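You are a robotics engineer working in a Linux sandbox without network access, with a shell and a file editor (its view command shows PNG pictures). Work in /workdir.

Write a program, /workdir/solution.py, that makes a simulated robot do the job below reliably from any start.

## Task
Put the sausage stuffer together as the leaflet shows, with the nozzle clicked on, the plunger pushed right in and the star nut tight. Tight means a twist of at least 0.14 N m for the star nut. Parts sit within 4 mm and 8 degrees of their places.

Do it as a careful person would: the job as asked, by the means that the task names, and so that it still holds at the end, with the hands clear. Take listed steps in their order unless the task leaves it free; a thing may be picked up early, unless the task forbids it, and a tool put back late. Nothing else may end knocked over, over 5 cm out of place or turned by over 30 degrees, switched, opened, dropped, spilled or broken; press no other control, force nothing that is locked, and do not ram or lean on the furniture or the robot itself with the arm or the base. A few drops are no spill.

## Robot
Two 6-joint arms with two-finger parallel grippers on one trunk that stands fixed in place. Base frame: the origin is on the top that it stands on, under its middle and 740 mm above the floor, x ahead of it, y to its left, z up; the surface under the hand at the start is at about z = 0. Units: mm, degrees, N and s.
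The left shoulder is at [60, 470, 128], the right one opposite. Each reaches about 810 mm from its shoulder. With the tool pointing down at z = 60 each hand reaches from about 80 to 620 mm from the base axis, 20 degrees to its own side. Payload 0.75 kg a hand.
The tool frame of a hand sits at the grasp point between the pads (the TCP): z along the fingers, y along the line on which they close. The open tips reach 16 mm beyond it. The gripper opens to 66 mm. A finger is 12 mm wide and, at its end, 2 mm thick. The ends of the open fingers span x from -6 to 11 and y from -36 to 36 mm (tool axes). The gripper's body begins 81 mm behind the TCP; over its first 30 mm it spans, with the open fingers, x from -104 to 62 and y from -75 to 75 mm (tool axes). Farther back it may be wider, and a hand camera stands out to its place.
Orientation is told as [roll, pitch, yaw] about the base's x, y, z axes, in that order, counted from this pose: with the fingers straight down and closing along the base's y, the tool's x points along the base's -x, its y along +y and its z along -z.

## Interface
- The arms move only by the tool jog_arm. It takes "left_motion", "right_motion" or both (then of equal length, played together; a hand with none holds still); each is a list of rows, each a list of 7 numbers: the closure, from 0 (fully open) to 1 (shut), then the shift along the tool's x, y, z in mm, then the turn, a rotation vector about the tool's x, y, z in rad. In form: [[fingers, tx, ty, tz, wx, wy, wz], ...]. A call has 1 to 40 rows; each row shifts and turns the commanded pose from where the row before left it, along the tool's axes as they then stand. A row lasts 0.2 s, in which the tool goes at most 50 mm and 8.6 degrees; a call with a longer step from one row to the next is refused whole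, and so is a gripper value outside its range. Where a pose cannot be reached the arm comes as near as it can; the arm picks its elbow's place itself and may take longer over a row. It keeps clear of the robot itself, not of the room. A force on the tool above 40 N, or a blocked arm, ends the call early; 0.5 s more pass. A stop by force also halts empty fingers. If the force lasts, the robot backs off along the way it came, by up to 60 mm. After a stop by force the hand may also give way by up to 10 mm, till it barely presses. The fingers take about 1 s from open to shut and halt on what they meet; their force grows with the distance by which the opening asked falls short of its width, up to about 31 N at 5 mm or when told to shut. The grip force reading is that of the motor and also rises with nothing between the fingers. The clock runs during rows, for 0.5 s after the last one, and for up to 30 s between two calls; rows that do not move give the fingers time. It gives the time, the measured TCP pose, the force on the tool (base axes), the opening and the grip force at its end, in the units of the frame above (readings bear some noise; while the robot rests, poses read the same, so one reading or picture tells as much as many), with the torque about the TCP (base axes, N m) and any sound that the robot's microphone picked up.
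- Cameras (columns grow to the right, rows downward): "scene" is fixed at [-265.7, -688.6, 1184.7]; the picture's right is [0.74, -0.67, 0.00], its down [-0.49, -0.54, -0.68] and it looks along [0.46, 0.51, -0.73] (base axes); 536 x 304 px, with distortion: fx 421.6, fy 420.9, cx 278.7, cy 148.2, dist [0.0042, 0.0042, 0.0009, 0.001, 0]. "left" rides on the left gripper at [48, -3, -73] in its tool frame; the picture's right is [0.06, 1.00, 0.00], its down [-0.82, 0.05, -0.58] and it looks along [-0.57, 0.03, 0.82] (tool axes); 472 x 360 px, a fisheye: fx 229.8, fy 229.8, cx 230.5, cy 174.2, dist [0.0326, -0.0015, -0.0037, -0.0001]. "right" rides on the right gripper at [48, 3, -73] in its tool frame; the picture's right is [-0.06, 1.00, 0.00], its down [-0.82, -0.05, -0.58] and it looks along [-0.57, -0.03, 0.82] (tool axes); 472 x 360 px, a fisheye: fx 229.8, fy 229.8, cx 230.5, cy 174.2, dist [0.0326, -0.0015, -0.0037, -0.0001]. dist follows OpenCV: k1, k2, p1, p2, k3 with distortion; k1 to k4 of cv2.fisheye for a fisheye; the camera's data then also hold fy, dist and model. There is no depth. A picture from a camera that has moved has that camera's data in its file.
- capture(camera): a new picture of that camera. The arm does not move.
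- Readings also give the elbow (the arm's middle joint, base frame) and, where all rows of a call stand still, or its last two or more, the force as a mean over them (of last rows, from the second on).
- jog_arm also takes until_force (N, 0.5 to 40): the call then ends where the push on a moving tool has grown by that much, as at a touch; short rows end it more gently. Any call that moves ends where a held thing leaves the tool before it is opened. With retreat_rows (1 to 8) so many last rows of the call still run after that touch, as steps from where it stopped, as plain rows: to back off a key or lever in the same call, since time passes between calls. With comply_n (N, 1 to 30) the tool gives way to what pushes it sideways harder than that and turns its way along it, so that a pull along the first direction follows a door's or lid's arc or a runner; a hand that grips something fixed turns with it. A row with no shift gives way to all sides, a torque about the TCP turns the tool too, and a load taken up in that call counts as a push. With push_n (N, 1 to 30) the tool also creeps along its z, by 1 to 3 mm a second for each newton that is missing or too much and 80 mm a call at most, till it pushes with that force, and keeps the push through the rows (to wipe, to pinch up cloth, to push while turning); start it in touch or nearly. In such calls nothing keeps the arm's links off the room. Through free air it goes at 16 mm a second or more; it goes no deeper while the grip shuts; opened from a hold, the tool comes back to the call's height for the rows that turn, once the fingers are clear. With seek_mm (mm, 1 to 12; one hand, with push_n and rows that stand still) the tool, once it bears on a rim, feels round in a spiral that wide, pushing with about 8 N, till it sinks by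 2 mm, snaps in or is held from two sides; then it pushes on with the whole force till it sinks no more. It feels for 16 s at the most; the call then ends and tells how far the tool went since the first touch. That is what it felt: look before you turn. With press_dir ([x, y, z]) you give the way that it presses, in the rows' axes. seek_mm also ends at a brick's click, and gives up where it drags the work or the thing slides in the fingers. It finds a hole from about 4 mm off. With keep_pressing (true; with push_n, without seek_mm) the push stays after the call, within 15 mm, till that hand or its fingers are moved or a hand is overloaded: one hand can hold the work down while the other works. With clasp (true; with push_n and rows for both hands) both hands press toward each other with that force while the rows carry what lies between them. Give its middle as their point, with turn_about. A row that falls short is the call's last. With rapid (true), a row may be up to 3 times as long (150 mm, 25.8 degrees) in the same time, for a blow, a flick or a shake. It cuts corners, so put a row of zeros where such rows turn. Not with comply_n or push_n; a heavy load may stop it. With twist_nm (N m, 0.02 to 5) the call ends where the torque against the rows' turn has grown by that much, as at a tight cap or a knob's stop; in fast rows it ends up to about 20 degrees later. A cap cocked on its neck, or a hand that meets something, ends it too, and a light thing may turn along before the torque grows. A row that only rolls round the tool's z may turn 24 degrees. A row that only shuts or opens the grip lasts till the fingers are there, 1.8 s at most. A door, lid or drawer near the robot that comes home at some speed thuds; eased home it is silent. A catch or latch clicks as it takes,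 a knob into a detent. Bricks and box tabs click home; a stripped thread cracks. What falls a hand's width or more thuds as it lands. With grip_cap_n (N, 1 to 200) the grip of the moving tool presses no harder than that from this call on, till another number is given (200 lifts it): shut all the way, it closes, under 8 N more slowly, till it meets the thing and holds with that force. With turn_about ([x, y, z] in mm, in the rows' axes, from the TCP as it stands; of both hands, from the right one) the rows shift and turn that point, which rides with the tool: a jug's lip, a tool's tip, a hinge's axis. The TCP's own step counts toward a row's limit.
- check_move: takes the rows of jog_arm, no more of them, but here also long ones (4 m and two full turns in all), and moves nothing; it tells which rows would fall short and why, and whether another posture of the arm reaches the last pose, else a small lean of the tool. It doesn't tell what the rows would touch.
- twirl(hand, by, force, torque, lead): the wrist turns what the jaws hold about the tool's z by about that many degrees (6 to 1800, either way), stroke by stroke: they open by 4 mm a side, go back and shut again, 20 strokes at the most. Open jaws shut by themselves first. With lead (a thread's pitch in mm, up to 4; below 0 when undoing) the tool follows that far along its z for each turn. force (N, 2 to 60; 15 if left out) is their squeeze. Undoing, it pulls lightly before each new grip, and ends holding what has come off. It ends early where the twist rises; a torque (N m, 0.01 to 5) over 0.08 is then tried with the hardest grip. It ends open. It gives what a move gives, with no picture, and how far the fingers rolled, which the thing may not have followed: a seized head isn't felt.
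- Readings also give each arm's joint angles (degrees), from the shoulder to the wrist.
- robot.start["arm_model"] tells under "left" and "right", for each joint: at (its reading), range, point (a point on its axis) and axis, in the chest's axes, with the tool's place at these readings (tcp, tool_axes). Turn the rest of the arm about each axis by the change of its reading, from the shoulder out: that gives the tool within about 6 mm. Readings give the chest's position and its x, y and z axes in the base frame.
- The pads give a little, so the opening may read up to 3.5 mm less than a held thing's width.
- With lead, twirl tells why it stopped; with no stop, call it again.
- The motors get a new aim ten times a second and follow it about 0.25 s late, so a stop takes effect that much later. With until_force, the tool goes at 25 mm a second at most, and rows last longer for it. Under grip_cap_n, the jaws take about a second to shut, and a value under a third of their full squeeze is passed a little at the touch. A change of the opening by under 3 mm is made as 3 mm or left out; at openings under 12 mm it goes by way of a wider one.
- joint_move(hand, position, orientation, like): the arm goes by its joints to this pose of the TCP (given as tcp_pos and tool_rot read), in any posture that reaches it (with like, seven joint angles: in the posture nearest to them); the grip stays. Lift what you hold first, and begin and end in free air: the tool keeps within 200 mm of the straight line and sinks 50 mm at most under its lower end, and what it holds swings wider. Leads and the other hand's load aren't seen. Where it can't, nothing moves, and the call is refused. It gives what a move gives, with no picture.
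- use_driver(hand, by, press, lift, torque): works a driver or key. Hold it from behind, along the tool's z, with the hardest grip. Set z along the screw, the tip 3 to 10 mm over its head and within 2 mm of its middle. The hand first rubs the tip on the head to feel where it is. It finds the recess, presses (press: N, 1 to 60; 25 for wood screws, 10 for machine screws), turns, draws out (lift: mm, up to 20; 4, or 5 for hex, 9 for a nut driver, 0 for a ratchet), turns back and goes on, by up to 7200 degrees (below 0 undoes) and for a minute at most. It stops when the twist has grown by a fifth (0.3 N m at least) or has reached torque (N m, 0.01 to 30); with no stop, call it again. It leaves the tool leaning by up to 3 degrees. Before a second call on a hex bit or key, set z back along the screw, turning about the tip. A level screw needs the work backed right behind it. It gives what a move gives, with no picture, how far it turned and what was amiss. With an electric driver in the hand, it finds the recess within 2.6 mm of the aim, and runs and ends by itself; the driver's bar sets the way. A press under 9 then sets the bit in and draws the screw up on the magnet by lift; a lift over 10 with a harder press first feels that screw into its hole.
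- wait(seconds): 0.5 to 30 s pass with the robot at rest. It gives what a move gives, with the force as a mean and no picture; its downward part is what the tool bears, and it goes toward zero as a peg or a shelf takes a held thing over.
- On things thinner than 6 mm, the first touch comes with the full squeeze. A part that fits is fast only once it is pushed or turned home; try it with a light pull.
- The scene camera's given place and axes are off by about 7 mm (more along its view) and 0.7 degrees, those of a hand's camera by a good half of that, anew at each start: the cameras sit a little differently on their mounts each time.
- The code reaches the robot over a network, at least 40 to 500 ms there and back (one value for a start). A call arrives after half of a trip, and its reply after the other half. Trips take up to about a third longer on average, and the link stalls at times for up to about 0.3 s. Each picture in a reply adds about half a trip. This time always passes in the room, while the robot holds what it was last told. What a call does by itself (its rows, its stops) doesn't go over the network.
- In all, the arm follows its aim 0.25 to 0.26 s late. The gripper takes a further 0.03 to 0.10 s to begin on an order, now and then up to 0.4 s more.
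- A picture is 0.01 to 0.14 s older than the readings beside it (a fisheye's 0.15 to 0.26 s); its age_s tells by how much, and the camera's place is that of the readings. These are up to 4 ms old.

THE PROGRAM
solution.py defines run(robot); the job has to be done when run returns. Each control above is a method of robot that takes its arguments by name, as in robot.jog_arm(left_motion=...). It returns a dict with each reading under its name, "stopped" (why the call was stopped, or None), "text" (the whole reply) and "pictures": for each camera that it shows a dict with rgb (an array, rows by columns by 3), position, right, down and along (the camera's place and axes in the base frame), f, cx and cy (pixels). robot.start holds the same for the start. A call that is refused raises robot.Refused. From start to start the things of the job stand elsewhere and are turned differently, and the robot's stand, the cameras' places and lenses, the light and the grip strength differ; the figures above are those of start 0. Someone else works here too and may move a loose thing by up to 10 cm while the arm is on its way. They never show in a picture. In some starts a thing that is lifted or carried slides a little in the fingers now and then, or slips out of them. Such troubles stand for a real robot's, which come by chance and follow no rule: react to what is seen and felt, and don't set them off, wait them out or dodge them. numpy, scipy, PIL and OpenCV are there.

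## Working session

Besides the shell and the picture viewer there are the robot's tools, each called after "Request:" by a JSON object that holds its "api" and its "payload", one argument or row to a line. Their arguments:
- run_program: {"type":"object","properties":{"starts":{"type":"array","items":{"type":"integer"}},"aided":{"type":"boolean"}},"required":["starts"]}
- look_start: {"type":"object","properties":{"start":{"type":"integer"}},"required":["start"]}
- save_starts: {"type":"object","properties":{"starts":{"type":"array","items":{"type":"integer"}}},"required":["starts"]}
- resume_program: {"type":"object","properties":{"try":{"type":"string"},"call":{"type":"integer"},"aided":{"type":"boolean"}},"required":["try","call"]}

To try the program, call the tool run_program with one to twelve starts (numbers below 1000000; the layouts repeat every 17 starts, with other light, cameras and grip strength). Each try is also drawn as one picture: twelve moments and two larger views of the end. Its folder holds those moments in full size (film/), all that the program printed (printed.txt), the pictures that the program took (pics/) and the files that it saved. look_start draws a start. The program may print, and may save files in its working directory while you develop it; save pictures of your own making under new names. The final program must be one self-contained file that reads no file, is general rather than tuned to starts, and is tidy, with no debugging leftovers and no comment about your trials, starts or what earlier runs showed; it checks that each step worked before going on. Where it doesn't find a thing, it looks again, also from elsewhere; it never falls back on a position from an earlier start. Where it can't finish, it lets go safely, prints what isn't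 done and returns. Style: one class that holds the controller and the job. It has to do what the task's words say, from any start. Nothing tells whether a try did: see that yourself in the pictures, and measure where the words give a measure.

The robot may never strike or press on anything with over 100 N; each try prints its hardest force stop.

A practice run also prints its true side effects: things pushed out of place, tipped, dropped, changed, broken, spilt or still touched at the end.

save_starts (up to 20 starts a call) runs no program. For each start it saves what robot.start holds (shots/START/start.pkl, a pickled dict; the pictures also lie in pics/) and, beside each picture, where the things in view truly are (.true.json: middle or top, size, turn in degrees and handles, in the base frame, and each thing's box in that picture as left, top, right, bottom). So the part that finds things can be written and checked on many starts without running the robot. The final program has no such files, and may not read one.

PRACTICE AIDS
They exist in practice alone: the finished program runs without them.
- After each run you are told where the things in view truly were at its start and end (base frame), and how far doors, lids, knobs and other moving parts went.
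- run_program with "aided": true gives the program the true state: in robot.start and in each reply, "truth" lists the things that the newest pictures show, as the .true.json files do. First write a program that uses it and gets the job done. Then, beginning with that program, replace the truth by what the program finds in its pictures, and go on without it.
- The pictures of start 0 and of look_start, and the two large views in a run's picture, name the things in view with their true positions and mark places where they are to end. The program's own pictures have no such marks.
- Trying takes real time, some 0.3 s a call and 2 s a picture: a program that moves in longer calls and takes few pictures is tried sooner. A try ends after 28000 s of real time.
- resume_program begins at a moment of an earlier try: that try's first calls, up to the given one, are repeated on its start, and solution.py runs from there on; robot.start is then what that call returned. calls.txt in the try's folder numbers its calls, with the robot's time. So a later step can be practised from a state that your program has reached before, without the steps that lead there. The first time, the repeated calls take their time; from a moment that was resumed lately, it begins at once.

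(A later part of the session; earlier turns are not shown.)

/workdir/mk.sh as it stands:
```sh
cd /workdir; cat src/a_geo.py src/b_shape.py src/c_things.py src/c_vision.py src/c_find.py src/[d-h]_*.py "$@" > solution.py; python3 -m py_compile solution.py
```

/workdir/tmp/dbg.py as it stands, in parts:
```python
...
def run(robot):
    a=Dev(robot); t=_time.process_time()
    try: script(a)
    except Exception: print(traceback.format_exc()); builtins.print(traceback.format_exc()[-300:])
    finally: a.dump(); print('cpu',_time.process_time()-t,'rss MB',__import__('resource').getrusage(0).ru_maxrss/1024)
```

Request:
{"api": "run_program", "payload": {
  "starts": [58,53,55,56],
  "aided": true
}}

```text
start 58: the program ran to its end; ended at 934 s after 673 calls; force stops 0; side effects: none; picture: runs/064_start58/film.png
truly, at the start (base frame, mm): stuffer barrel middle [227.0, 212.0, 42.0], turned 33.0 degrees; plunger middle [199.0, -20.0, 33.0], turned -66.0 degrees; stuffer lever middle [431.0, -126.0, 6.0], turned -136.0 degrees; sausage nozzle middle [463.0, 399.0, 30.0], turned -146.0 degrees; star nut middle [547.0, 420.0, 11.0], turned -43.0 degrees; barrel rest middle [223.0, 212.0, 15.0], turned -57.0 degrees; nozzle rest middle [460.0, 395.0, 13.0], turned -126.0 degrees; leaflet middle [649.0, 166.0, 133.0], turned -92.0 degrees; plunger rest middle [196.0, -13.0, 14.0], turned -66.0 degrees
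truly, at the end (base frame, mm): stuffer barrel middle [420.0, 219.0, 68.0], turned -1.0 degrees; plunger middle [420.0, 159.0, 68.0], turned -90.0 degrees; stuffer lever middle [401.0, 81.0, 78.0], turned 144.0 degrees; sausage nozzle middle [420.0, 325.0, 68.0], turned -7.0 degrees; star nut middle [547.0, 420.0, 11.0], turned -43.0 degrees; nozzle rest middle [460.0, 395.0, 13.0], turned -126.0 degrees; barrel rest middle [223.0, 212.0, 15.0], turned -57.0 degrees; lever rest middle [485.0, -195.0, 8.0], turned -178.0 degrees

start 53: the program ran to its end; ended at 1135 s after 831 calls; force stops 0; side effects: none; picture: runs/064_start53/film.png
truly, at the start (base frame, mm): stuffer barrel middle [192.0, 253.0, 42.0], turned 30.0 degrees; plunger middle [279.0, -96.0, 33.0], turned -53.0 degrees; stuffer lever middle [455.0, -230.0, 8.0], turned -106.0 degrees; sausage nozzle middle [327.0, 401.0, 30.0], turned -75.0 degrees; star nut middle [550.0, 393.0, 11.0], turned -100.0 degrees; plunger rest middle [274.0, -90.0, 14.0], turned -53.0 degrees; nozzle rest middle [330.0, 397.0, 13.0], turned -55.0 degrees; barrel rest middle [188.0, 253.0, 15.0], turned -60.0 degrees; lever rest middle [496.0, -181.0, 8.0], turned -160.0 degrees
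truly, at the end (base frame, mm): stuffer barrel middle [419.0, 219.0, 68.0], turned -1.0 degrees; plunger middle [420.0, 158.0, 68.0], turned -90.0 degrees; stuffer lever middle [400.0, 79.0, 78.0], turned 144.0 degrees; sausage nozzle middle [419.0, 325.0, 68.0], turned -2.0 degrees; star nut middle [550.0, 393.0, 11.0], turned -100.0 degrees; nozzle rest middle [329.0, 396.0, 13.0], turned -57.0 degrees; barrel rest middle [189.0, 253.0, 15.0], turned -59.0 degrees; lever rest middle [495.0, -178.0, 8.0], turned -160.0 degrees; plunger rest middle [277.0, -88.0, 14.0], turned -52.0 degrees

start 55: the program ran to its end; ended at 907 s after 522 calls; force stops 0; side effects: none; picture: runs/064_start55/film.png
truly, at the start (base frame, mm): stuffer barrel middle [100.0, 159.0, 42.0], turned 22.0 degrees; plunger middle [123.0, -172.0, 33.0], turned -117.0 degrees; stuffer lever middle [394.0, -205.0, 6.0], turned -175.0 degrees; sausage nozzle middle [195.0, 370.0, 30.0], turned -108.0 degrees; star nut middle [376.0, 300.0, 11.0], turned 18.0 degrees; leaflet middle [608.0, 157.0, 133.0], turned -90.0 degrees; nozzle rest middle [195.0, 364.0, 13.0], turned -88.0 degrees; meat basin middle [580.0, 580.0, 36.0], turned -90.0 degrees; lever rest middle [380.0, -290.0, 8.0], turned 180.0 degrees; barrel rest middle [96.0, 159.0, 15.0], turned -68.0 degrees
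truly, at the end (base frame, mm): stuffer barrel middle [319.0, 119.0, 68.0], turned -179.0 degrees; plunger middle [320.0, 58.0, 68.0], turned -90.0 degrees; stuffer lever middle [299.0, -21.0, 78.0], turned 144.0 degrees; sausage nozzle middle [319.0, 225.0, 68.0], turned -179.0 degrees; star nut middle [376.0, 300.0, 11.0], turned 18.0 degrees; nozzle rest middle [195.0, 363.0, 13.0], turned -95.0 degrees; lever rest middle [380.0, -290.0, 8.0], turned 180.0 degrees; meat basin middle [580.0, 580.0, 36.0], turned -90.0 degrees; plunger rest middle [127.0, -166.0, 14.0], turned -118.0 degrees; barrel rest middle [96.0, 160.0, 15.0], turned -68.0 degrees; leaflet middle [608.0, 157.0, 133.0], turned -90.0 degrees

start 56: the program ran to its end; ended at 927 s after 621 calls; force stops 0; side effects: none; picture: runs/064_start56/film.png
truly, at the start (base frame, mm): stuffer barrel middle [147.0, 215.0, 42.0], turned 33.0 degrees; plunger middle [250.0, -101.0, 33.0], turned -94.0 degrees; stuffer lever middle [415.0, -196.0, 8.0], turned 88.0 degrees; sausage nozzle middle [243.0, 424.0, 30.0], turned -145.0 degrees; star nut middle [377.0, 412.0, 11.0], turned -124.0 degrees; nozzle rest middle [239.0, 419.0, 13.0], turned -125.0 degrees; barrel rest middle [143.0, 215.0, 15.0], turned -57.0 degrees; lever rest middle [430.0, -240.0, 8.0], turned -180.0 degrees; leaflet middle [589.0, 257.0, 133.0], turned -82.0 degrees
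truly, at the end (base frame, mm): stuffer barrel middle [369.0, 169.0, 68.0], turned -1.0 degrees; plunger middle [370.0, 108.0, 68.0], turned -89.0 degrees; stuffer lever middle [352.0, 32.0, 78.0], turned 143.0 degrees; sausage nozzle middle [369.0, 275.0, 68.0], turned -1.0 degrees; star nut middle [377.0, 412.0, 11.0], turned -124.0 degrees; nozzle rest middle [237.0, 421.0, 13.0], turned -128.0 degrees; lever rest middle [430.0, -240.0, 8.0], turned 180.0 degrees; barrel rest middle [144.0, 216.0, 15.0], turned -57.0 degrees; leaflet middle [589.0, 257.0, 133.0], turned -82.0 degrees; plunger rest middle [245.0, -100.0, 14.0], turned -94.0 degrees
```

```bash
cd /workdir; for s in 58 53 55 56; do echo == $s; grep -n "gauge9\|INJECT\|stands\|Setback\|Not done\|thud" runs/064_start$s/dbg.txt | grep -v "stops so far" | grep "plunger 15 \|lever 15 \|INJECT.* 2 \|stands\|Setback w\|Not done\|thud" | cut -c1-150 | head -30; done; grep -h "part#.*lever" runs/06[34]*/dbg.txt | cut -c1-140 | head -30
```

```text
== 58
140:Setback while seating the barrel: the barrel jams in the cradles
223:Setback INJECT plunger 2 15.9 2.7
227:Setback while putting the plunger in: the plunger does not show in the fingers
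239:360s [273] stands 17.24 1.84 [0.5, -1.1, 3.6]
367:Setback INJECT lever 2 23.9 1.7
371:Setback while putting the lever on: the lever does not show in the fingers
379:  gauge9#82 s0.69 w55 l0.00 [283.3 -80.8 242.1] ypr -166.0 -68.3 -1.4 lever 15 [-0.6  0.7 -4.6 -0.7 67.5 -3.1]
388:621s [467] stands -67.53 -4.2 [-0.1, -0.5, 2.7]
400:Setback while putting the lever on: stopped in row 6 (right hand): the held thing left the tool; the commanded pose is now the measured one
== 53
180:Setback INJECT plunger 2 15.8 2.0
184:Setback while putting the plunger in: the plunger does not show in the fingers
194:  gauge9#46 s0.78 w93 l0.00 [284.2 -76.1 243.8] ypr -161.4 51.9 -4.5 plunger 15 [  0.1  -0.6  -4.5  -7.7 -17.   -2.1]
201:360s [236] stands 17.0 6.19 [0.1, 1.1, 1.9]
327:Setback INJECT lever 2 24.0 3.5
525:Setback while putting the lever on: the lever has swung in the fingers
537:888s [655] stands -18.2 -6.29 [0.4, -1.3, 1.7]
== 55
118:Setback while seating the barrel: the barrel's collar rests on the cradle
202:Setback INJECT plunger 2 15.8 4.2
287:Setback INJECT lever 2 24.1 3.5
291:Setback while putting the lever on: the lever does not show in the fingers
301:  gauge9#69 s0.72 w74 l0.00 [286.3 -82.5 251.5] ypr -169.3 -64.0 -3.7 lever 15 [-2.6  4.9  3.1 -2.8 68.7 -3.2]
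308:638s [372] stands -68.67 3.57 [0.0, -1.7, 7.3]
== 56
181:   [196] TEXT stopped in row 4 (right hand): the held thing left the tool; the commanded pose is now the measured one ['heard: thud', 'stopped in 
182:Setback INJECT plunger 2 7.4 0.0
184:Setback while putting the plunger in: the plunger has slipped out
300:Setback INJECT lever 2 23.8 3.0
304:Setback while putting the lever on: the lever does not show in the fingers
312:  gauge9#74 s0.79 w101 l0.00 [266.7 -80.6 248.8] ypr 13.4 -61.9 -0.5 lever 15 [-3.5  3.7 -2.4  2.9 57.5 -4.8]
320:553s [381] stands 57.49 14.35 [-3.9, -5.3, 3.1]
325:   [386] TEXT stopped in row 4 (right hand): the held thing left the tool; the commanded pose is now the measured one ['heard: thud', 'stopped in 
326:Setback while putting the lever on: stopped in row 4 (right hand): the held thing left the tool; the commanded pose is now the measured one
  part#125,126 s0.88 w264 l0.00 [ 298.4 -124.    79. ] ypr 144.2 0.1 1.6 lever [-0.7  0.6  0.4  1.6 -0.4  0.7]
  part#127,128 s0.77 w281 l0.00 [ 298.6 -123.    78.1] ypr 143.7 -0.6 1.0 lever [-0.3  0.1 -0.6  1.1  0.3  0.5]
  part#130,131 s0.76 w277 l0.00 [ 298.4 -123.1   77.9] ypr 143.7 -0.6 0.5 lever [-0.3  0.1 -0.8  0.5  0.3  0.4]
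  part#118,119 s0.92 w217 l0.00 [402.   77.6  78.9] ypr 143.5 0.0 0.1 lever [-1.  -0.6  0.8  0.1 -0.  -0.3]
  part#120,121 s0.87 w292 l0.00 [402.3  79.2  77.8] ypr 143.2 0.0 -0.6 lever [-0.3 -1.1 -0.3 -0.5  0.  -0.1]
  part#123,124 s0.87 w295 l0.00 [401.9  78.7  78.3] ypr 143.0 -0.2 -0.4 lever [-0.3 -1.2  0.2 -0.4  0.2 -0.6]
  part#102,103 s0.80 w229 l0.00 [407.6 -15.5  79.2] ypr 144.3 -0.4 -1.4 lever [ 0.  -0.3  0.9 -1.4  0.2 -0.4]
  part#104,105 s0.72 w283 l0.00 [408.2 -14.8  77.4] ypr 143.8 -0.6 -1.2 lever [-0.  -1.5 -0.9 -1.2  0.4 -1. ]
  part#107,108 s0.72 w282 l0.00 [408.4 -14.8  77.4] ypr 143.8 -0.5 -1.3 lever [-0.1 -2.2 -0.9 -1.3  0.3 -1.3]
  part#144,145 s0.90 w220 l0.00 [401.7  75.9  79.2] ypr 144.0 0.3 0.3 lever [-1.4  1.5  1.1  0.3 -0.2  0.4]
  part#146,147 s0.86 w278 l0.00 [401.6  76.6  78.2] ypr 143.6 -0.0 1.3 lever [-0.9  0.1  0.1  1.3  0.1 -0.5]
  part#149,150 s0.87 w281 l0.00 [401.4  76.7  78.1] ypr 143.4 -0.2 0.6 lever [-0.8 -0.2 -0.   0.6  0.3 -0.7]
  part#92,93 s0.87 w251 l0.00 [302.  -18.3  79.5] ypr 144.6 0.3 1.8 lever [-0.3  1.6  1.   1.7 -0.4  0.4]
  part#94,95 s0.74 w293 l0.00 [302.2 -17.4  77.9] ypr 144.4 -0.0 0.8 lever [ 0.2  0.3 -0.6  0.7 -0.1 -0.1]
  part#97,98 s0.74 w293 l0.00 [302.  -17.2  77.9] ypr 144.3 -0.3 -0.1 lever [ 0.4  0.2 -0.7 -0.2  0.2 -0.2]
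  part#105,106 s0.89 w223 l0.00 [353.9  29.   81.3] ypr 145.4 -2.5 2.5 lever [-1.9  3.   3.3  2.3  2.6  1.2]
  part#107,108 s0.78 w298 l0.00 [353.8  30.   79.6] ypr 145.0 -3.0 2.7 lever [-1.1 -0.9  1.6  2.5  2.9 -0.9]
  part#115,116 s0.75 w259 l0.00 [356.   35.7  77.8] ypr 142.3 -0.1 -0.1 lever [ 0.5 -2.8 -0.2 -0.3  0.1 -1.4]
  part#113,114 s0.90 w218 l0.00 [402.1  82.9  78.1] ypr 143.9 0.0 -0.1 lever [-0.1 -1.7  0.2 -0.3  0.  -0.5]
  part#115,116 s0.85 w282 l0.00 [402.1  83.7  78. ] ypr 143.7 0.2 -0.2 lever [ 0.4 -1.8  0.1 -0.4 -0.1 -0.4]
  part#118,119 s0.85 w291 l0.00 [402.1  84.2  77.7] ypr 143.5 0.1 -0.3 lever [ 0.7 -2.3 -0.2 -0.5  0.  -0.6]
```

```bash
cd /workdir; python3 tmp/tidy.py; python3 -m py_compile solution.py; cp solution.py tmp/solution_065.py; sed -n 1,30p solution.py; grep -n "open(\|pickle\|truth\|start [0-9]\|trial" solution.py
```

```text
unused name __init__
lines 1840 longest 144
"""Puts the sausage stuffer together: barrel, nozzle, plunger, lever and star nut.

The parts are found by fitting outline models to the hand cameras' pictures. The stuffer's base
serves as the calibration target for both arms. Units are mm, degrees, N and s; poses are 4 x 4
matrices in the robot's base frame unless told otherwise.
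"""
import itertools
from types import SimpleNamespace as Record

import cv2
import numpy as np
from scipy.spatial import ConvexHull
from scipy.spatial.transform import Rotation

X, Y, Z = np.eye(3)


# ---------------------------------------------------------------- poses

def frame(rotation=np.eye(3), origin=(0, 0, 0)):
    pose = np.eye(4)
    pose[:3, :3], pose[:3, 3] = rotation, origin
    return pose


def shift(x=0.0, y=0.0, z=0.0):
    return frame(origin=(x, y, z))


def twist(step):
460:        trials = np.tile(np.eye(4), (len(steps), 1, 1))
461:        trials[:, :3, :3], trials[:, :3, 3] = Rotation.from_rotvec(steps[:, 3:]).as_matrix(), steps[:, :3]
462:        trials, scores = pose @ trials, np.zeros(len(steps))
466:            into = inv(view.pose) @ trials
471:        pose = trials[np.argmax(scores)]
```

Request:
{"api": "run_program", "payload": {
  "starts": [93,94,95,96,97,98,99,100]
}}

```text
start 93: the program ran to its end; ended at 1233 s after 843 calls; force stops 0; side effects: none; picture: runs/065_start93/film.png
truly, at the start (base frame, mm): stuffer barrel middle [226.0, 270.0, 42.0], turned 13.0 degrees; plunger middle [308.0, -53.0, 33.0], turned -78.0 degrees; stuffer lever middle [487.0, -272.0, 6.0], turned 174.0 degrees; sausage nozzle middle [402.0, 488.0, 30.0], turned -80.0 degrees; star nut middle [512.0, 366.0, 11.0], turned 94.0 degrees; barrel rest middle [222.0, 272.0, 15.0], turned -77.0 degrees; nozzle rest middle [405.0, 483.0, 13.0], turned -61.0 degrees; plunger rest middle [306.0, -45.0, 14.0], turned -78.0 degrees
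truly, at the end (base frame, mm): stuffer barrel middle [419.0, 219.0, 68.0], turned -1.0 degrees; plunger middle [420.0, 158.0, 68.0], turned -90.0 degrees; stuffer lever middle [401.0, 79.0, 78.0], turned 144.0 degrees; sausage nozzle middle [419.0, 325.0, 68.0], turned -8.0 degrees; star nut middle [490.0, 15.0, 93.0], turned 145.0 degrees; nozzle rest middle [405.0, 483.0, 13.0], turned -61.0 degrees; barrel rest middle [222.0, 272.0, 15.0], turned -77.0 degrees; lever rest middle [480.0, -190.0, 8.0], turned 180.0 degrees
The stuffer is put together.

start 94: the program ran to its end; ended at 1429 s after 915 calls; force stops 0; side effects: none; picture: runs/065_start94/film.png
truly, at the start (base frame, mm): stuffer barrel middle [285.0, 239.0, 42.0], turned 5.0 degrees; plunger middle [244.0, -76.0, 33.0], turned -96.0 degrees; stuffer lever middle [491.0, -247.0, 18.0], turned 20.0 degrees; sausage nozzle middle [459.0, 365.0, 30.0], turned -113.0 degrees; star nut middle [473.0, 284.0, 11.0], turned -106.0 degrees; plunger rest middle [244.0, -68.0, 14.0], turned -96.0 degrees; barrel rest middle [281.0, 241.0, 15.0], turned -85.0 degrees; nozzle rest middle [459.0, 360.0, 13.0], turned -93.0 degrees; leaflet middle [682.0, 111.0, 133.0], turned -86.0 degrees; lever rest middle [467.0, -280.0, 8.0], turned -169.0 degrees
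truly, at the end (base frame, mm): stuffer barrel middle [419.0, 119.0, 68.0], turned -1.0 degrees; plunger middle [420.0, 58.0, 68.0], turned -90.0 degrees; stuffer lever middle [402.0, -20.0, 78.0], turned 143.0 degrees; sausage nozzle middle [419.0, 225.0, 68.0], turned -13.0 degrees; star nut middle [490.0, -85.0, 93.0], turned 35.0 degrees; nozzle rest middle [459.0, 360.0, 13.0], turned -93.0 degrees; barrel rest middle [282.0, 241.0, 15.0], turned -85.0 degrees; lever rest middle [467.0, -280.0, 8.0], turned -169.0 degrees
The stuffer is put together.

start 95: the program ran to its end; ended at 1704 s after 922 calls; force stops 0; side effects: none; picture: runs/065_start95/film.png
truly, at the start (base frame, mm): stuffer barrel middle [250.0, 193.0, 42.0], turned 34.0 degrees; plunger middle [184.0, -123.0, 33.0], turned -52.0 degrees; stuffer lever middle [443.0, -280.0, 7.0], turned -60.0 degrees; sausage nozzle middle [386.0, 302.0, 30.0], turned -82.0 degrees; star nut middle [438.0, 386.0, 11.0], turned -140.0 degrees; plunger rest middle [179.0, -117.0, 14.0], turned -52.0 degrees; barrel rest middle [246.0, 193.0, 15.0], turned -56.0 degrees; nozzle rest middle [389.0, 298.0, 13.0], turned -62.0 degrees; lever rest middle [505.0, -295.0, 8.0], turned -154.0 degrees; leaflet middle [673.0, 120.0, 133.0], turned -85.0 degrees
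truly, at the end (base frame, mm): stuffer barrel middle [419.0, 119.0, 68.0], turned -1.0 degrees; plunger middle [419.0, 58.0, 68.0], turned -90.0 degrees; stuffer lever middle [400.0, -20.0, 78.0], turned 144.0 degrees; sausage nozzle middle [419.0, 225.0, 68.0], turned -1.0 degrees; star nut middle [490.0, -85.0, 93.0], turned 91.0 degrees; nozzle rest middle [389.0, 298.0, 13.0], turned -62.0 degrees; barrel rest middle [247.0, 194.0, 15.0], turned -56.0 degrees; lever rest middle [505.0, -295.0, 8.0], turned -154.0 degrees; plunger rest middle [179.0, -118.0, 14.0], turned -52.0 degrees
Setback while seating the barrel: stopped in row 7 (left hand): the held thing left the tool; the commanded pose is now the measured one
The stuffer is put together.

start 96: the program ran to its end; ended at 1451 s after 903 calls; force stops 0; side effects: none; picture: runs/065_start96/film.png
truly, at the start (base frame, mm): stuffer barrel middle [257.0, 228.0, 42.0], turned -30.0 degrees; plunger middle [191.0, -33.0, 33.0], turned -88.0 degrees; stuffer lever middle [496.0, -252.0, 9.0], turned 28.0 degrees; sausage nozzle middle [468.0, 366.0, 30.0], turned -85.0 degrees; star nut middle [496.0, 244.0, 11.0], turned -123.0 degrees; plunger rest middle [191.0, -25.0, 14.0], turned -88.0 degrees; barrel rest middle [255.0, 231.0, 15.0], turned -120.0 degrees; nozzle rest middle [470.0, 361.0, 13.0], turned -65.0 degrees; leaflet middle [655.0, 57.0, 133.0], turned -90.0 degrees; lever rest middle [587.0, -239.0, 8.0], turned 147.0 degrees
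truly, at the end (base frame, mm): stuffer barrel middle [420.0, 119.0, 68.0], turned -1.0 degrees; plunger middle [419.0, 58.0, 68.0], turned -90.0 degrees; stuffer lever middle [400.0, -21.0, 78.0], turned 144.0 degrees; sausage nozzle middle [420.0, 225.0, 68.0], turned -11.0 degrees; star nut middle [490.0, -85.0, 93.0], turned -148.0 degrees; nozzle rest middle [470.0, 361.0, 13.0], turned -65.0 degrees; barrel rest middle [255.0, 231.0, 15.0], turned -120.0 degrees; lever rest middle [587.0, -239.0, 8.0], turned 147.0 degrees
The stuffer is put together.

start 97: the program ran to its end; ended at 4083 s after 1686 calls; force stops 0; side effects: none; picture: runs/065_start97/film.png
truly, at the start (base frame, mm): stuffer barrel middle [249.0, 262.0, 42.0], turned 19.0 degrees; plunger middle [230.0, 51.0, 33.0], turned -72.0 degrees; stuffer lever middle [469.0, -169.0, 6.0], turned -135.0 degrees; sausage nozzle middle [404.0, 423.0, 30.0], turned -115.0 degrees; star nut middle [472.0, 357.0, 11.0], turned 23.0 degrees; barrel rest middle [245.0, 263.0, 15.0], turned -71.0 degrees; nozzle rest middle [403.0, 418.0, 13.0], turned -95.0 degrees
truly, at the end (base frame, mm): stuffer barrel middle [420.0, 219.0, 68.0], turned -1.0 degrees; plunger middle [420.0, 158.0, 68.0], turned -90.0 degrees; stuffer lever middle [346.0, 215.0, 62.0], turned 136.0 degrees; sausage nozzle middle [419.0, 325.0, 68.0], turned -7.0 degrees; star nut middle [472.0, 357.0, 11.0], turned 23.0 degrees; nozzle rest middle [403.0, 418.0, 13.0], turned -95.0 degrees; barrel rest middle [243.0, 263.0, 15.0], turned -70.0 degrees; leaflet middle [644.0, 251.0, 133.0], turned -81.0 degrees; lever rest middle [426.0, -114.0, 8.0], turned -152.0 degrees
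Setback while putting the lever on: stopped in row 7 (left hand): the held thing left the tool; the commanded pose is now the measured one
Setback while putting the lever on: stopped in row 20 (left hand): the held thing left the tool; the commanded pose is now the measured one
Setback while putting the lever on: the lever was not found
Setback while putting the lever on: the lever was not found
Setback while putting the lever on: the lever does not lie the right way up
Setback while putting the lever on: the lever was not found
Setback while putting the lever on: the lever was not found
Setback while putting the lever on: the lever was not found
Setback while putting the lever on: the lever was not found
Setback while putting the lever on: the lever was not found
Not done: putting the lever on, checking lever and plunger, starting the nut, tightening the nut, checking the nozzle again, checking lever and plunger again

start 98: the program ran to its end; ended at 1566 s after 1027 calls; force stops 0; side effects: none; picture: runs/065_start98/film.png
truly, at the start (base frame, mm): stuffer barrel middle [168.0, 149.0, 42.0], turned 14.0 degrees; plunger middle [204.0, -159.0, 33.0], turned -117.0 degrees; stuffer lever middle [454.0, -303.0, 8.0], turned -104.0 degrees; sausage nozzle middle [329.0, 360.0, 30.0], turned -129.0 degrees; star nut middle [366.0, 203.0, 11.0], turned 171.0 degrees; plunger rest middle [208.0, -152.0, 14.0], turned -117.0 degrees; barrel rest middle [164.0, 150.0, 15.0], turned -76.0 degrees; lever rest middle [418.0, -291.0, 8.0], turned 172.0 degrees; nozzle rest middle [327.0, 355.0, 13.0], turned -109.0 degrees; leaflet middle [617.0, 65.0, 133.0], turned -96.0 degrees
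truly, at the end (base frame, mm): stuffer barrel middle [370.0, 69.0, 68.0], turned -1.0 degrees; plunger middle [370.0, 7.0, 68.0], turned -90.0 degrees; stuffer lever middle [350.0, -71.0, 78.0], turned 145.0 degrees; sausage nozzle middle [370.0, 175.0, 68.0], turned -1.0 degrees; star nut middle [440.0, -135.0, 93.0], turned 29.0 degrees; nozzle rest middle [327.0, 355.0, 13.0], turned -109.0 degrees; lever rest middle [418.0, -291.0, 8.0], turned 172.0 degrees; plunger rest middle [207.0, -151.0, 14.0], turned -118.0 degrees; barrel rest middle [164.0, 150.0, 15.0], turned -76.0 degrees; meat basin middle [630.0, 530.0, 36.0], turned -90.0 degrees
Setback while moving the nut aside: the nut has moved
The stuffer is put together.

start 99: the program ran to its end; ended at 2161 s after 1177 calls; force stops 0; side effects: none; picture: runs/065_start99/film.png
truly, at the start (base frame, mm): stuffer barrel middle [262.0, 217.0, 42.0], turned 8.0 degrees; plunger middle [290.0, -119.0, 33.0], turned -95.0 degrees; stuffer lever middle [554.0, -242.0, 8.0], turned -91.0 degrees; sausage nozzle middle [446.0, 347.0, 30.0], turned -89.0 degrees; star nut middle [552.0, 217.0, 11.0], turned -127.0 degrees; plunger rest middle [291.0, -112.0, 14.0], turned -95.0 degrees; barrel rest middle [259.0, 218.0, 15.0], turned -82.0 degrees; lever rest middle [506.0, -268.0, 8.0], turned -179.0 degrees; nozzle rest middle [448.0, 342.0, 13.0], turned -69.0 degrees; leaflet middle [702.0, 117.0, 133.0], turned -92.0 degrees
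truly, at the end (base frame, mm): stuffer barrel middle [420.0, 119.0, 68.0], turned -1.0 degrees; plunger middle [420.0, 59.0, 68.0], turned -90.0 degrees; stuffer lever middle [403.0, -19.0, 78.0], turned 143.0 degrees; sausage nozzle middle [420.0, 225.0, 68.0], turned -79.0 degrees; star nut middle [490.0, -85.0, 93.0], turned -88.0 degrees; nozzle rest middle [447.0, 342.0, 13.0], turned -69.0 degrees; barrel rest middle [259.0, 218.0, 15.0], turned -82.0 degrees; lever rest middle [506.0, -268.0, 8.0], turned -179.0 degrees; plunger rest middle [288.0, -112.0, 14.0], turned -95.0 degrees
Setback while moving the nut aside: the nut has moved
The stuffer is put together.

start 100: the program ran to its end; ended at 1359 s after 833 calls; force stops 0; side effects: none; picture: runs/065_start100/film.png
truly, at the start (base frame, mm): stuffer barrel middle [192.0, 80.0, 42.0], turned -22.0 degrees; plunger middle [120.0, -192.0, 33.0], turned -66.0 degrees; stuffer lever middle [468.0, -201.0, 6.0], turned 87.0 degrees; sausage nozzle middle [136.0, 237.0, 30.0], turned -80.0 degrees; star nut middle [440.0, 162.0, 11.0], turned 42.0 degrees; barrel rest middle [189.0, 83.0, 15.0], turned -112.0 degrees; leaflet middle [601.0, 16.0, 133.0], turned -90.0 degrees; nozzle rest middle [138.0, 232.0, 13.0], turned -60.0 degrees; plunger rest middle [116.0, -185.0, 14.0], turned -66.0 degrees; lever rest middle [380.0, -390.0, 8.0], turned 180.0 degrees
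truly, at the end (base frame, mm): stuffer barrel middle [319.0, 19.0, 68.0], turned -1.0 degrees; plunger middle [320.0, -41.0, 68.0], turned -90.0 degrees; stuffer lever middle [301.0, -120.0, 78.0], turned 143.0 degrees; sausage nozzle middle [319.0, 125.0, 68.0], turned -3.0 degrees; star nut middle [390.0, -185.0, 93.0], turned 152.0 degrees; lever rest middle [380.0, -390.0, 8.0], turned 180.0 degrees; nozzle rest middle [138.0, 232.0, 13.0], turned -60.0 degrees; meat basin middle [580.0, 480.0, 36.0], turned -90.0 degrees; plunger rest middle [117.0, -185.0, 14.0], turned -66.0 degrees
Setback while seating the barrel: the barrel jams in the cradles
The stuffer is put together.
```

```bash
cd /workdir; cat tmp/pv.py; grep -n "left the tool\|stopped" runs/065_start97/calls.txt | cut -c1-200 | head; head -3 runs/065_start97/calls.txt | cut -c1-300; ls runs/065_start97
```

```text
# usage: pv.py [-c cols] run t0 t1 [step] : montage of the program's pictures taken between these robot times
import sys,glob,cv2,numpy as np,re
a=sys.argv[1:]; cols=4; s=1.0
while a[0][0]=='-':
    if a[0]=='-c': cols=int(a[1])
    if a[0]=='-s': s=float(a[1])
    a=a[2:]
run=f'/workdir/runs/{a[0]}'
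caps=[(int(l.split()[0]),float(l.split()[1])) for l in open(run+'/calls.txt') if 'capture' in l]
pics=sorted(glob.glob(run+'/pics/*.png'),key=lambda p:int(re.search(r'/(\d+)_',p.split('pics')[1]).group(1)))
pics=pics[len(pics)-len(caps):]
if ',' in a[1]: want=[int(x) for x in a[1].split(',') if x]; sel=[(c,p) for c,p in zip(caps,pics) if c[0] in want]
else: sel=[(c,p) for c,p in zip(caps,pics) if float(a[1])<=c[1]<=float(a[2])][::int(a[3]) if len(a)>3 else 1]
ims=[]
for c,p in sel:
    im=cv2.resize(cv2.imread(p),None,fx=s,fy=s,interpolation=cv2.INTER_AREA if s<1 else cv2.INTER_CUBIC); cv2.putText(im,'%d %ds %s'%(c[0],c[1],p.split('_')[-1][0]),(5,18),0,.55,(0,255,255),2); ims.append(im)
while len(ims)%cols: ims.append(ims[0]*0)
cv2.imwrite('/workdir/tmp/a.png',np.vstack([np.hstack(ims[i:i+cols]) for i in range(0,len(ims),cols)])); print(len(sel),len(caps),len(pics))
1 2.0 s jog_arm
2 3.3 s jog_arm
3 7.2 s jog_arm
calls.txt
film
film.png
pics
printed.txt
solution.py
```

View /workdir/runs/065_start97/film.png

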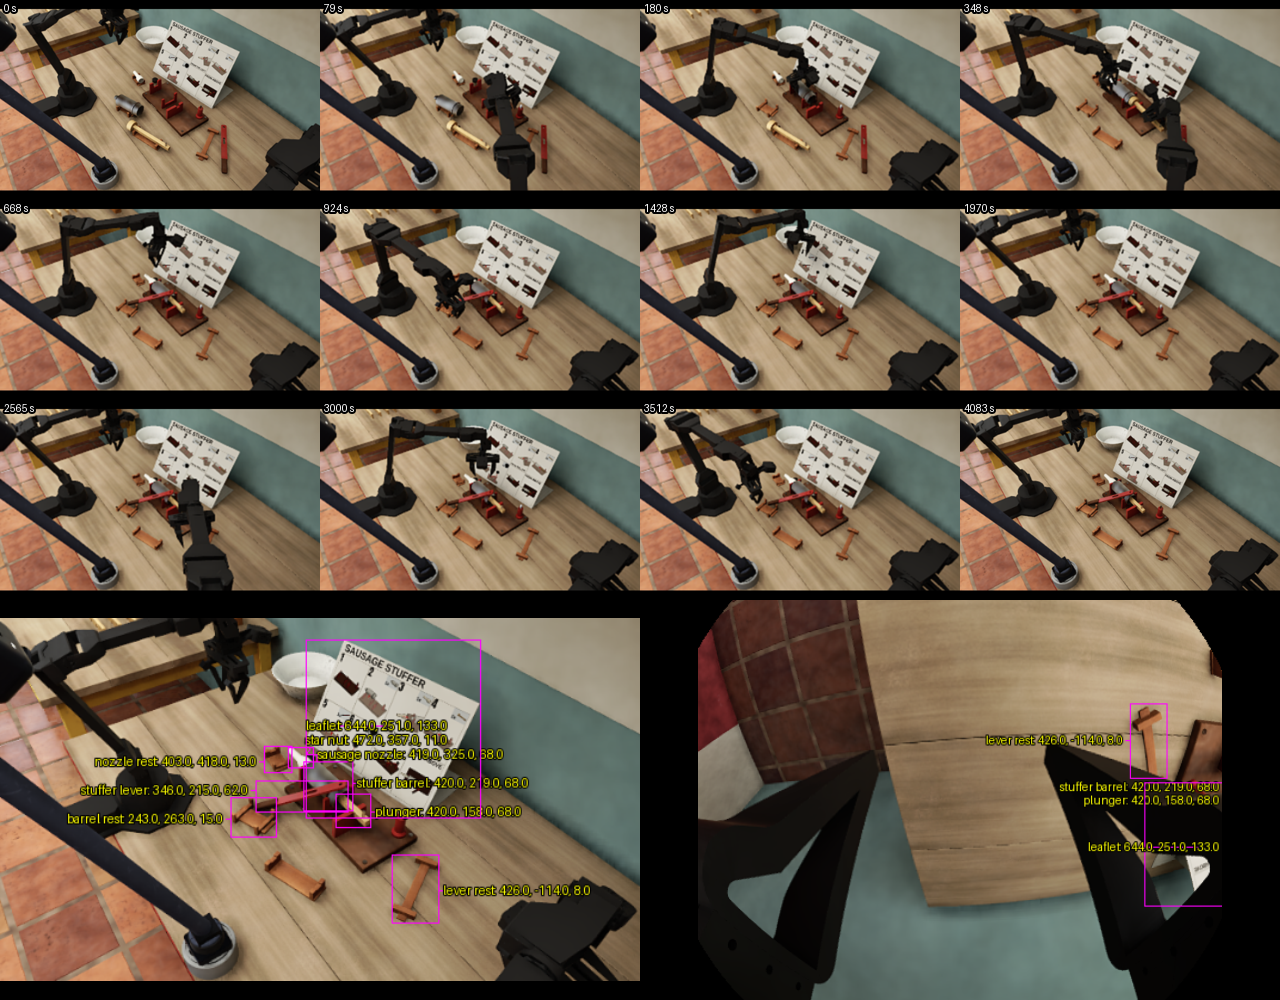

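```bash
cd /workdir; awk '$2>500 && $2<680' runs/065_start97/calls.txt | awk '{printf "%s:%s:%s ", $1,$2,substr($4,1,3)}'; echo; python3 tmp/pv.py -c 4 -s 0.75 065_start97 520 680
```

```text
340:501.2:jog 341:503.0:jog 342:503.9:jog 343:504.7:jog 344:505.5:jog 345:506.8:jog 346:508.2:jog 347:510.8:jog 348:512.5:jog 349:521.2:jog 350:522.3:jog 351:523.4:wai 352:523.5:cap 353:530.2:jog 354:531.4:wai 355:531.5:cap 356:537.3:jog 357:538.5:wai 358:538.6:cap 359:542.2:jog 360:549.5:jog 361:555.4:jog 362:556.5:wai 363:556.6:cap 364:558.8:jog 365:560.2:jog 366:561.1:jog 367:561.9:jog 368:562.7:jog 369:563.8:jog 370:564.9:wai 371:565.0:cap 372:566.8:jog 373:567.6:jog 374:568.5:jog 375:569.3:jog 376:570.1:jog 377:571.3:wai 378:571.4:cap 379:572.5:jog 380:573.4:jog 381:574.2:jog 382:575.0:jog 383:575.9:jog 384:577.5:jog 385:580.0:jog 386:581.9:jog 387:584.5:jog 388:586.1:jog 389:587.4:jog 390:588.2:jog 391:589.4:jog 392:595.4:jog 393:599.9:jog 394:601.0:wai 395:601.2:cap 396:608.9:jog 397:610.0:wai 398:610.2:cap 399:616.5:jog 400:617.6:wai 401:617.8:cap 402:621.4:jog 403:628.7:jog 404:634.7:jog 405:635.8:wai 406:635.9:cap 407:638.0:jog 408:639.4:jog 409:640.3:jog 410:641.1:jog 411:642.2:wai 412:642.4:cap 413:644.2:jog 414:645.0:jog 415:645.8:jog 416:646.7:jog 417:647.5:jog 418:648.4:jog 419:649.2:jog 420:650.3:wai 421:650.5:cap 422:651.6:jog 423:652.5:jog 424:653.3:jog 425:654.1:jog 426:655.8:jog 427:657.8:jog 428:658.9:wai 429:659.1:cap 430:661.1:jog 431:666.2:jog 432:668.1:jog 433:668.9:jog 434:670.6:jog 435:671.8:jog 436:672.6:jog 437:673.9:jog 438:676.0:jog 439:677.1:wai 440:677.3:cap 
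14 447 447
```

View /workdir/tmp/a.png

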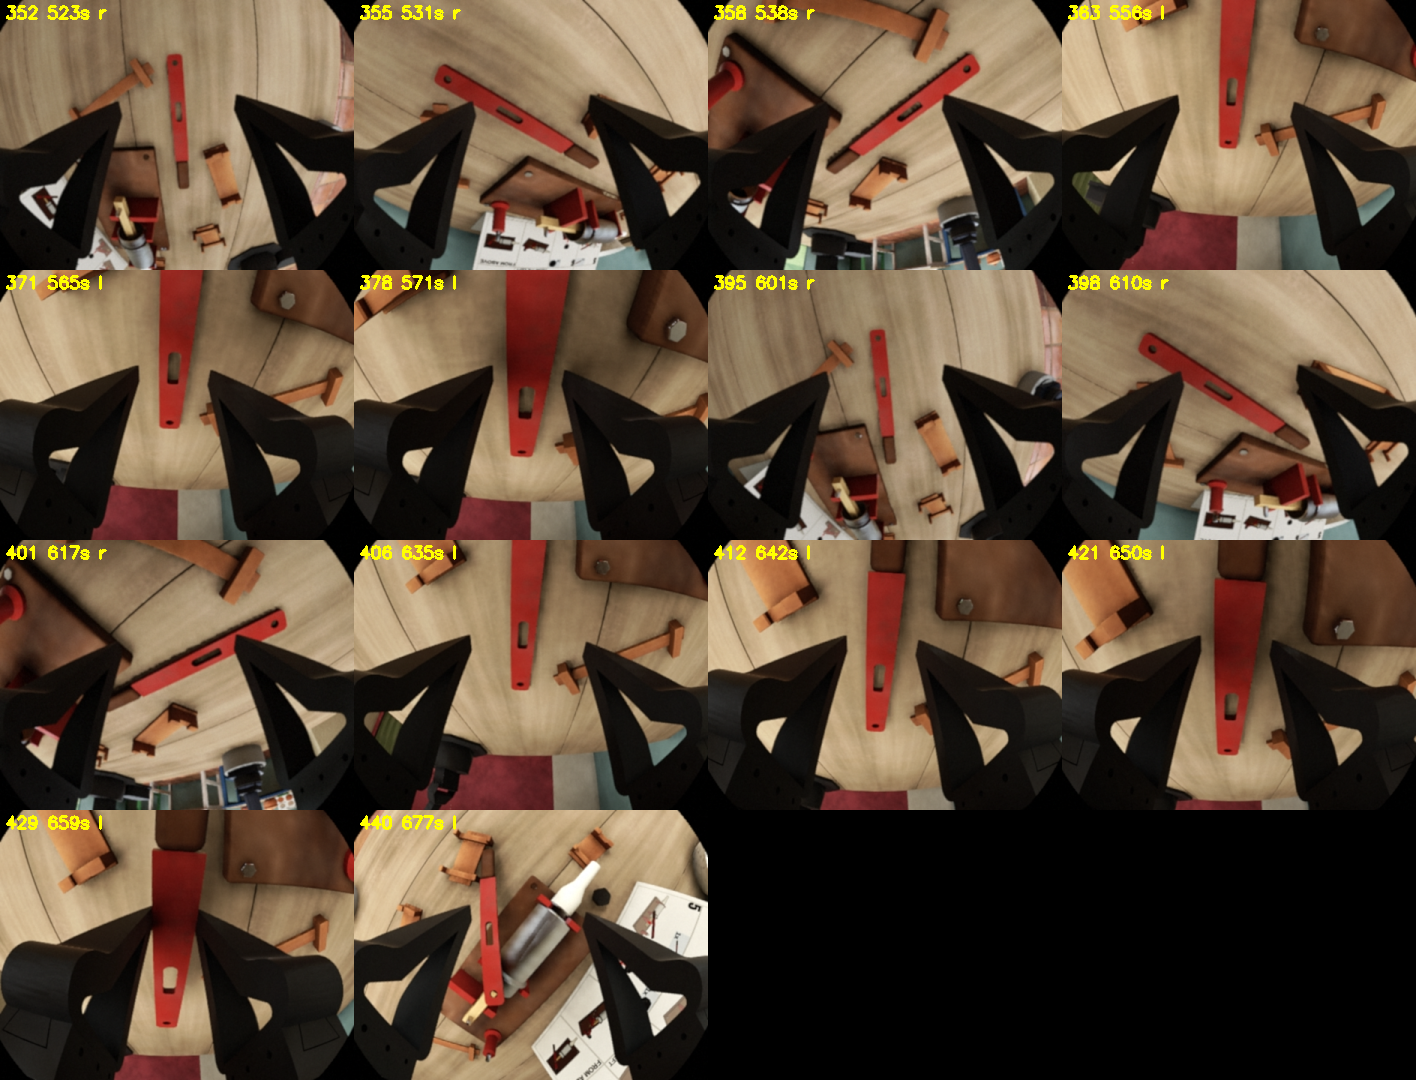

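```bash
cd /workdir; cat > tmp/x4.py <<'E'
ATTEMPTS=4
def script(a): a.run()
E
sh mk.sh tmp/dbg.py tmp/x4.py
```

```text
(no output)
```

Request:
{"api": "run_program", "payload": {
  "starts": [97],
  "aided": true
}}

```text
start 97: the program ran to its end; ended at 1368 s after 924 calls; force stops 0; side effects: none; picture: runs/066_start97/film.png
truly, at the start (base frame, mm): stuffer barrel middle [249.0, 262.0, 42.0], turned 19.0 degrees; plunger middle [230.0, 51.0, 33.0], turned -72.0 degrees; stuffer lever middle [469.0, -169.0, 6.0], turned -135.0 degrees; sausage nozzle middle [404.0, 423.0, 30.0], turned -115.0 degrees; star nut middle [472.0, 357.0, 11.0], turned 23.0 degrees; barrel rest middle [245.0, 263.0, 15.0], turned -71.0 degrees; nozzle rest middle [403.0, 418.0, 13.0], turned -95.0 degrees
truly, at the end (base frame, mm): stuffer barrel middle [419.0, 219.0, 68.0], turned -1.0 degrees; plunger middle [420.0, 158.0, 68.0], turned -90.0 degrees; stuffer lever middle [400.0, 78.0, 78.0], turned 145.0 degrees; sausage nozzle middle [419.0, 326.0, 67.0], turned 177.0 degrees; star nut middle [490.0, 15.0, 93.0], turned 85.0 degrees; nozzle rest middle [403.0, 418.0, 13.0], turned -96.0 degrees; barrel rest middle [245.0, 263.0, 15.0], turned -71.0 degrees; leaflet middle [644.0, 251.0, 133.0], turned -81.0 degrees; lever rest middle [426.0, -114.0, 8.0], turned -152.0 degrees
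```

```bash
cd /workdir; grep -n "Setback\|MARK" runs/066_start97/dbg.txt | grep -v "stops so far" | cut -c1-150; awk '/MARK push_plunger/,/MARK leverheld/' runs/066_start97/dbg.txt | grep -v "stops so far" | grep -v "aim \|sink\|base#\|bias" | tail -32 | cut -c1-150; cat tmp/replay.py
```

```text
63:MARK find_base call 49 t=85
85:MARK survey call 65 t=111
128:MARK fit_barrel call 124 t=195
133:MARK clear_nut call 127 t=201
146:Setback while clicking the nozzle on: stopped in row 6 (left hand): the held thing left the tool; the commanded pose is now the measured one
178:MARK fit_nozzle call 198 t=298
184:MARK check_nozzle call 201 t=302
198:MARK plungerheld call 230 t=344
247:MARK fit_plunger call 288 t=408
263:MARK push_plunger call 310 t=440
324:MARK leverheld call 400 t=604
384:MARK fit_lever call 464 t=671
394:MARK check_lever call 474 t=689
408:MARK nutheld call 497 t=725
555:MARK start_nut call 680 t=909
598:MARK tighten_nut call 912 t=1340
604:MARK check_nozzle2 call 915 t=1345
614:MARK check_lever2 call 923 t=1362
473s [323] route left [20]
478s [326] relay 2.97 9 [305. -45.   5.   0.   0.  90.] [   1.     0.    11.7 -180.     0.     0. ]
478s [326] plan 1.02 [   1.     0.    11.7 -180.     0.     0. ] [   1.     0.    11.7 -180.     0.     0. ]
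484s [327] route left [20]
488s [328] route right [20]
  spot#64 s0.95 w160 l0.95 [ 468.1 -163.6    5.4] ypr -134.4 1.6 -0.2 lever
494s [331] replan 4.64 [   1.     0.    11.7 -180.     0.     0. ] [   1.     0.    11.7 -180.     0.     0. ]
  spot#65 s0.96 w187 l0.93 [ 468.  -163.8    5.3] ypr -134.4 1.4 -0.3 lever
  spot#66 s0.97 w179 l0.93 [ 467.6 -164.1    5.6] ypr -134.4 1.3 -0.2 lever
508s [345] shut 23.5 29.9 [-0.2 -1.  -0.1  0.   0.4 -0.2]
  gauge#67 s0.95 w145 l0.00 [ 466.2 -165.8   52.4] ypr -134.3 2.4 -0.3 lever 23.5 [-0.3 -0.3 -0.1  0.1  0.3 -0.1]
512s [348] route right [12, 18]
  gauge#68 s0.95 w149 l0.00 [304.4 -41.8  81.2] ypr 89.7 -1.5 -0.9 lever 23.5 [ 1.9 -0.7 -1.3 -0.1  2.3  0.1]
526s [354] bring [-0.4 -0.3 -0.7 -0.2 -0.  -0.1] [-0.4 -0.3 -0.7] [0.7, 2.3, 1.2]
527s [355] bring [ 0.   0.1 -1.2  0.3 -0.  -0.3] [ 0.   0.1 -1.2] [0.4, 0.5, 0.4]
530s [358] laid [-0.9  0.3  0.5  0.6  0.4 -0.4]
537s [362] route right [20]
  located#69 s0.93 w163 l0.81 [304.6 -44.7   3.3] ypr 89.9 1.9 4.3 lever
548s [366] route right [20]
556s [369] route right [20]
   attitudes [(0, 5, 0.76, 358), (0, 5, 0.76, 357), (0, 5, 0.76, 358), (59, -2, 0.55, 247), (-60, -3, 0.59, 262), (121, -3, 0.61, 215), (-58, -3, 0.6,
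  attitude#70,71 s0.76 w358 l0.00 [305.9 -44.3   5.3] ypr 89.9 1.3 0.3 lever 1.31
563s [372] plan 1.22 [   4.4    0.    13.4 -178.5    0.    23.5] [   4.4    0.    13.4 -178.5    0.    23.5]
567s [373] route right [20]
574s [374] route left [20]
  spot#72 s0.97 w130 l0.93 [302.9 -46.3   6. ] ypr 89.8 1.3 0.2 lever
582s [378] replan 2.31 [   4.4    0.    13.4 -178.5    0.    23.5] [   4.4    0.    13.4 -178.5    0.    23.5]
  spot#73 s0.97 w142 l0.93 [303.  -46.3   5.8] ypr 89.8 1.3 0.1 lever
  spot#74 s0.97 w154 l0.94 [303.  -46.2   5.7] ypr 89.9 1.3 -0.0 lever
601s [397] shut 23.5 30.4 [-1.4  1.4 -1.6 -0.3  0.   0. ]
  gauge#75 s0.96 w125 l0.00 [304.  -45.3  56.2] ypr 90.0 1.9 0.2 lever 23.5 [-0.2  0.1  0.4 -0.3  0.1  0. ]
MARK leverheld call 400 t=604
# offline replay of a tidy run's pictures; needs a dev log of the same start for the cameras' places on the hands
exec(open('/workdir/tmp/dev.py').read())
import re
class Replay(Assembler):
    def __init__(s,run,devrun):
        d=pickle.load(open(f'/workdir/runs/{devrun}/log.pkl','rb'))
        s.on={h:next(v.on_hand for v in d['views'] if v.hand==h) for h in SIDE}
        s.pics=[p for p in sorted(glob.glob(f'/workdir/runs/{run}/pics/*.png'),key=lambda p:int(os.path.basename(p).split('_')[0])) if not os.path.basename(p).startswith('000_')]
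        s.cur={}; s.width={'left':65.9,'right':65.9}; s.log=[]
        for h in SIDE: s.put(h,upright((300,SIDE[h]*440,260)))
        super().__init__(Record(start=s.cur,wait=s.wait,capture=s.capture,Refused=KeyError))
    def put(s,h,T):
        s.cur[h+'_tcp_pos']=T[:3,3]; s.cur[h+'_tool_rot']=Rotation.from_matrix((T@turn(Y,180))[:3,:3]).as_euler('xyz',degrees=True); s.cur[h+'_grip_width']=s.width[h]
    def wait(s,seconds):
        p=s.pics.pop(0); j=json.load(open(p[:-3]+'json')); j['rgb']=cv2.imread(p)[:,:,::-1].copy(); h=p.split('_')[-1][:-4]
        s.pic={h:j}; s.name=os.path.basename(p); s.put(h,make_view(j).read@inv(s.on[h]))
        if not s.arms[OTHER[h]].load: s.put(OTHER[h],upright((300,SIDE[OTHER[h]]*440,260)))
        return s.cur
    def capture(s,camera): return {'pictures':s.pic}
    def aim_at(s,*a,**k): pass
    def park(s,*a): pass
    def mark(s,*a): pass
    def snap(s,h):
        v=super().snap(h); s.log.append(v); return v
    def note(s,tag,*a):
        if tag in('fingers','base'): return
        print(s.name,tag,*[('s%.2f w%d'%(x.support,x.weight),x.pose[:3,3]) if hasattr(x,'support') else x for x in a if not hasattr(x,'lens') and not isinstance(x,list)])
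```

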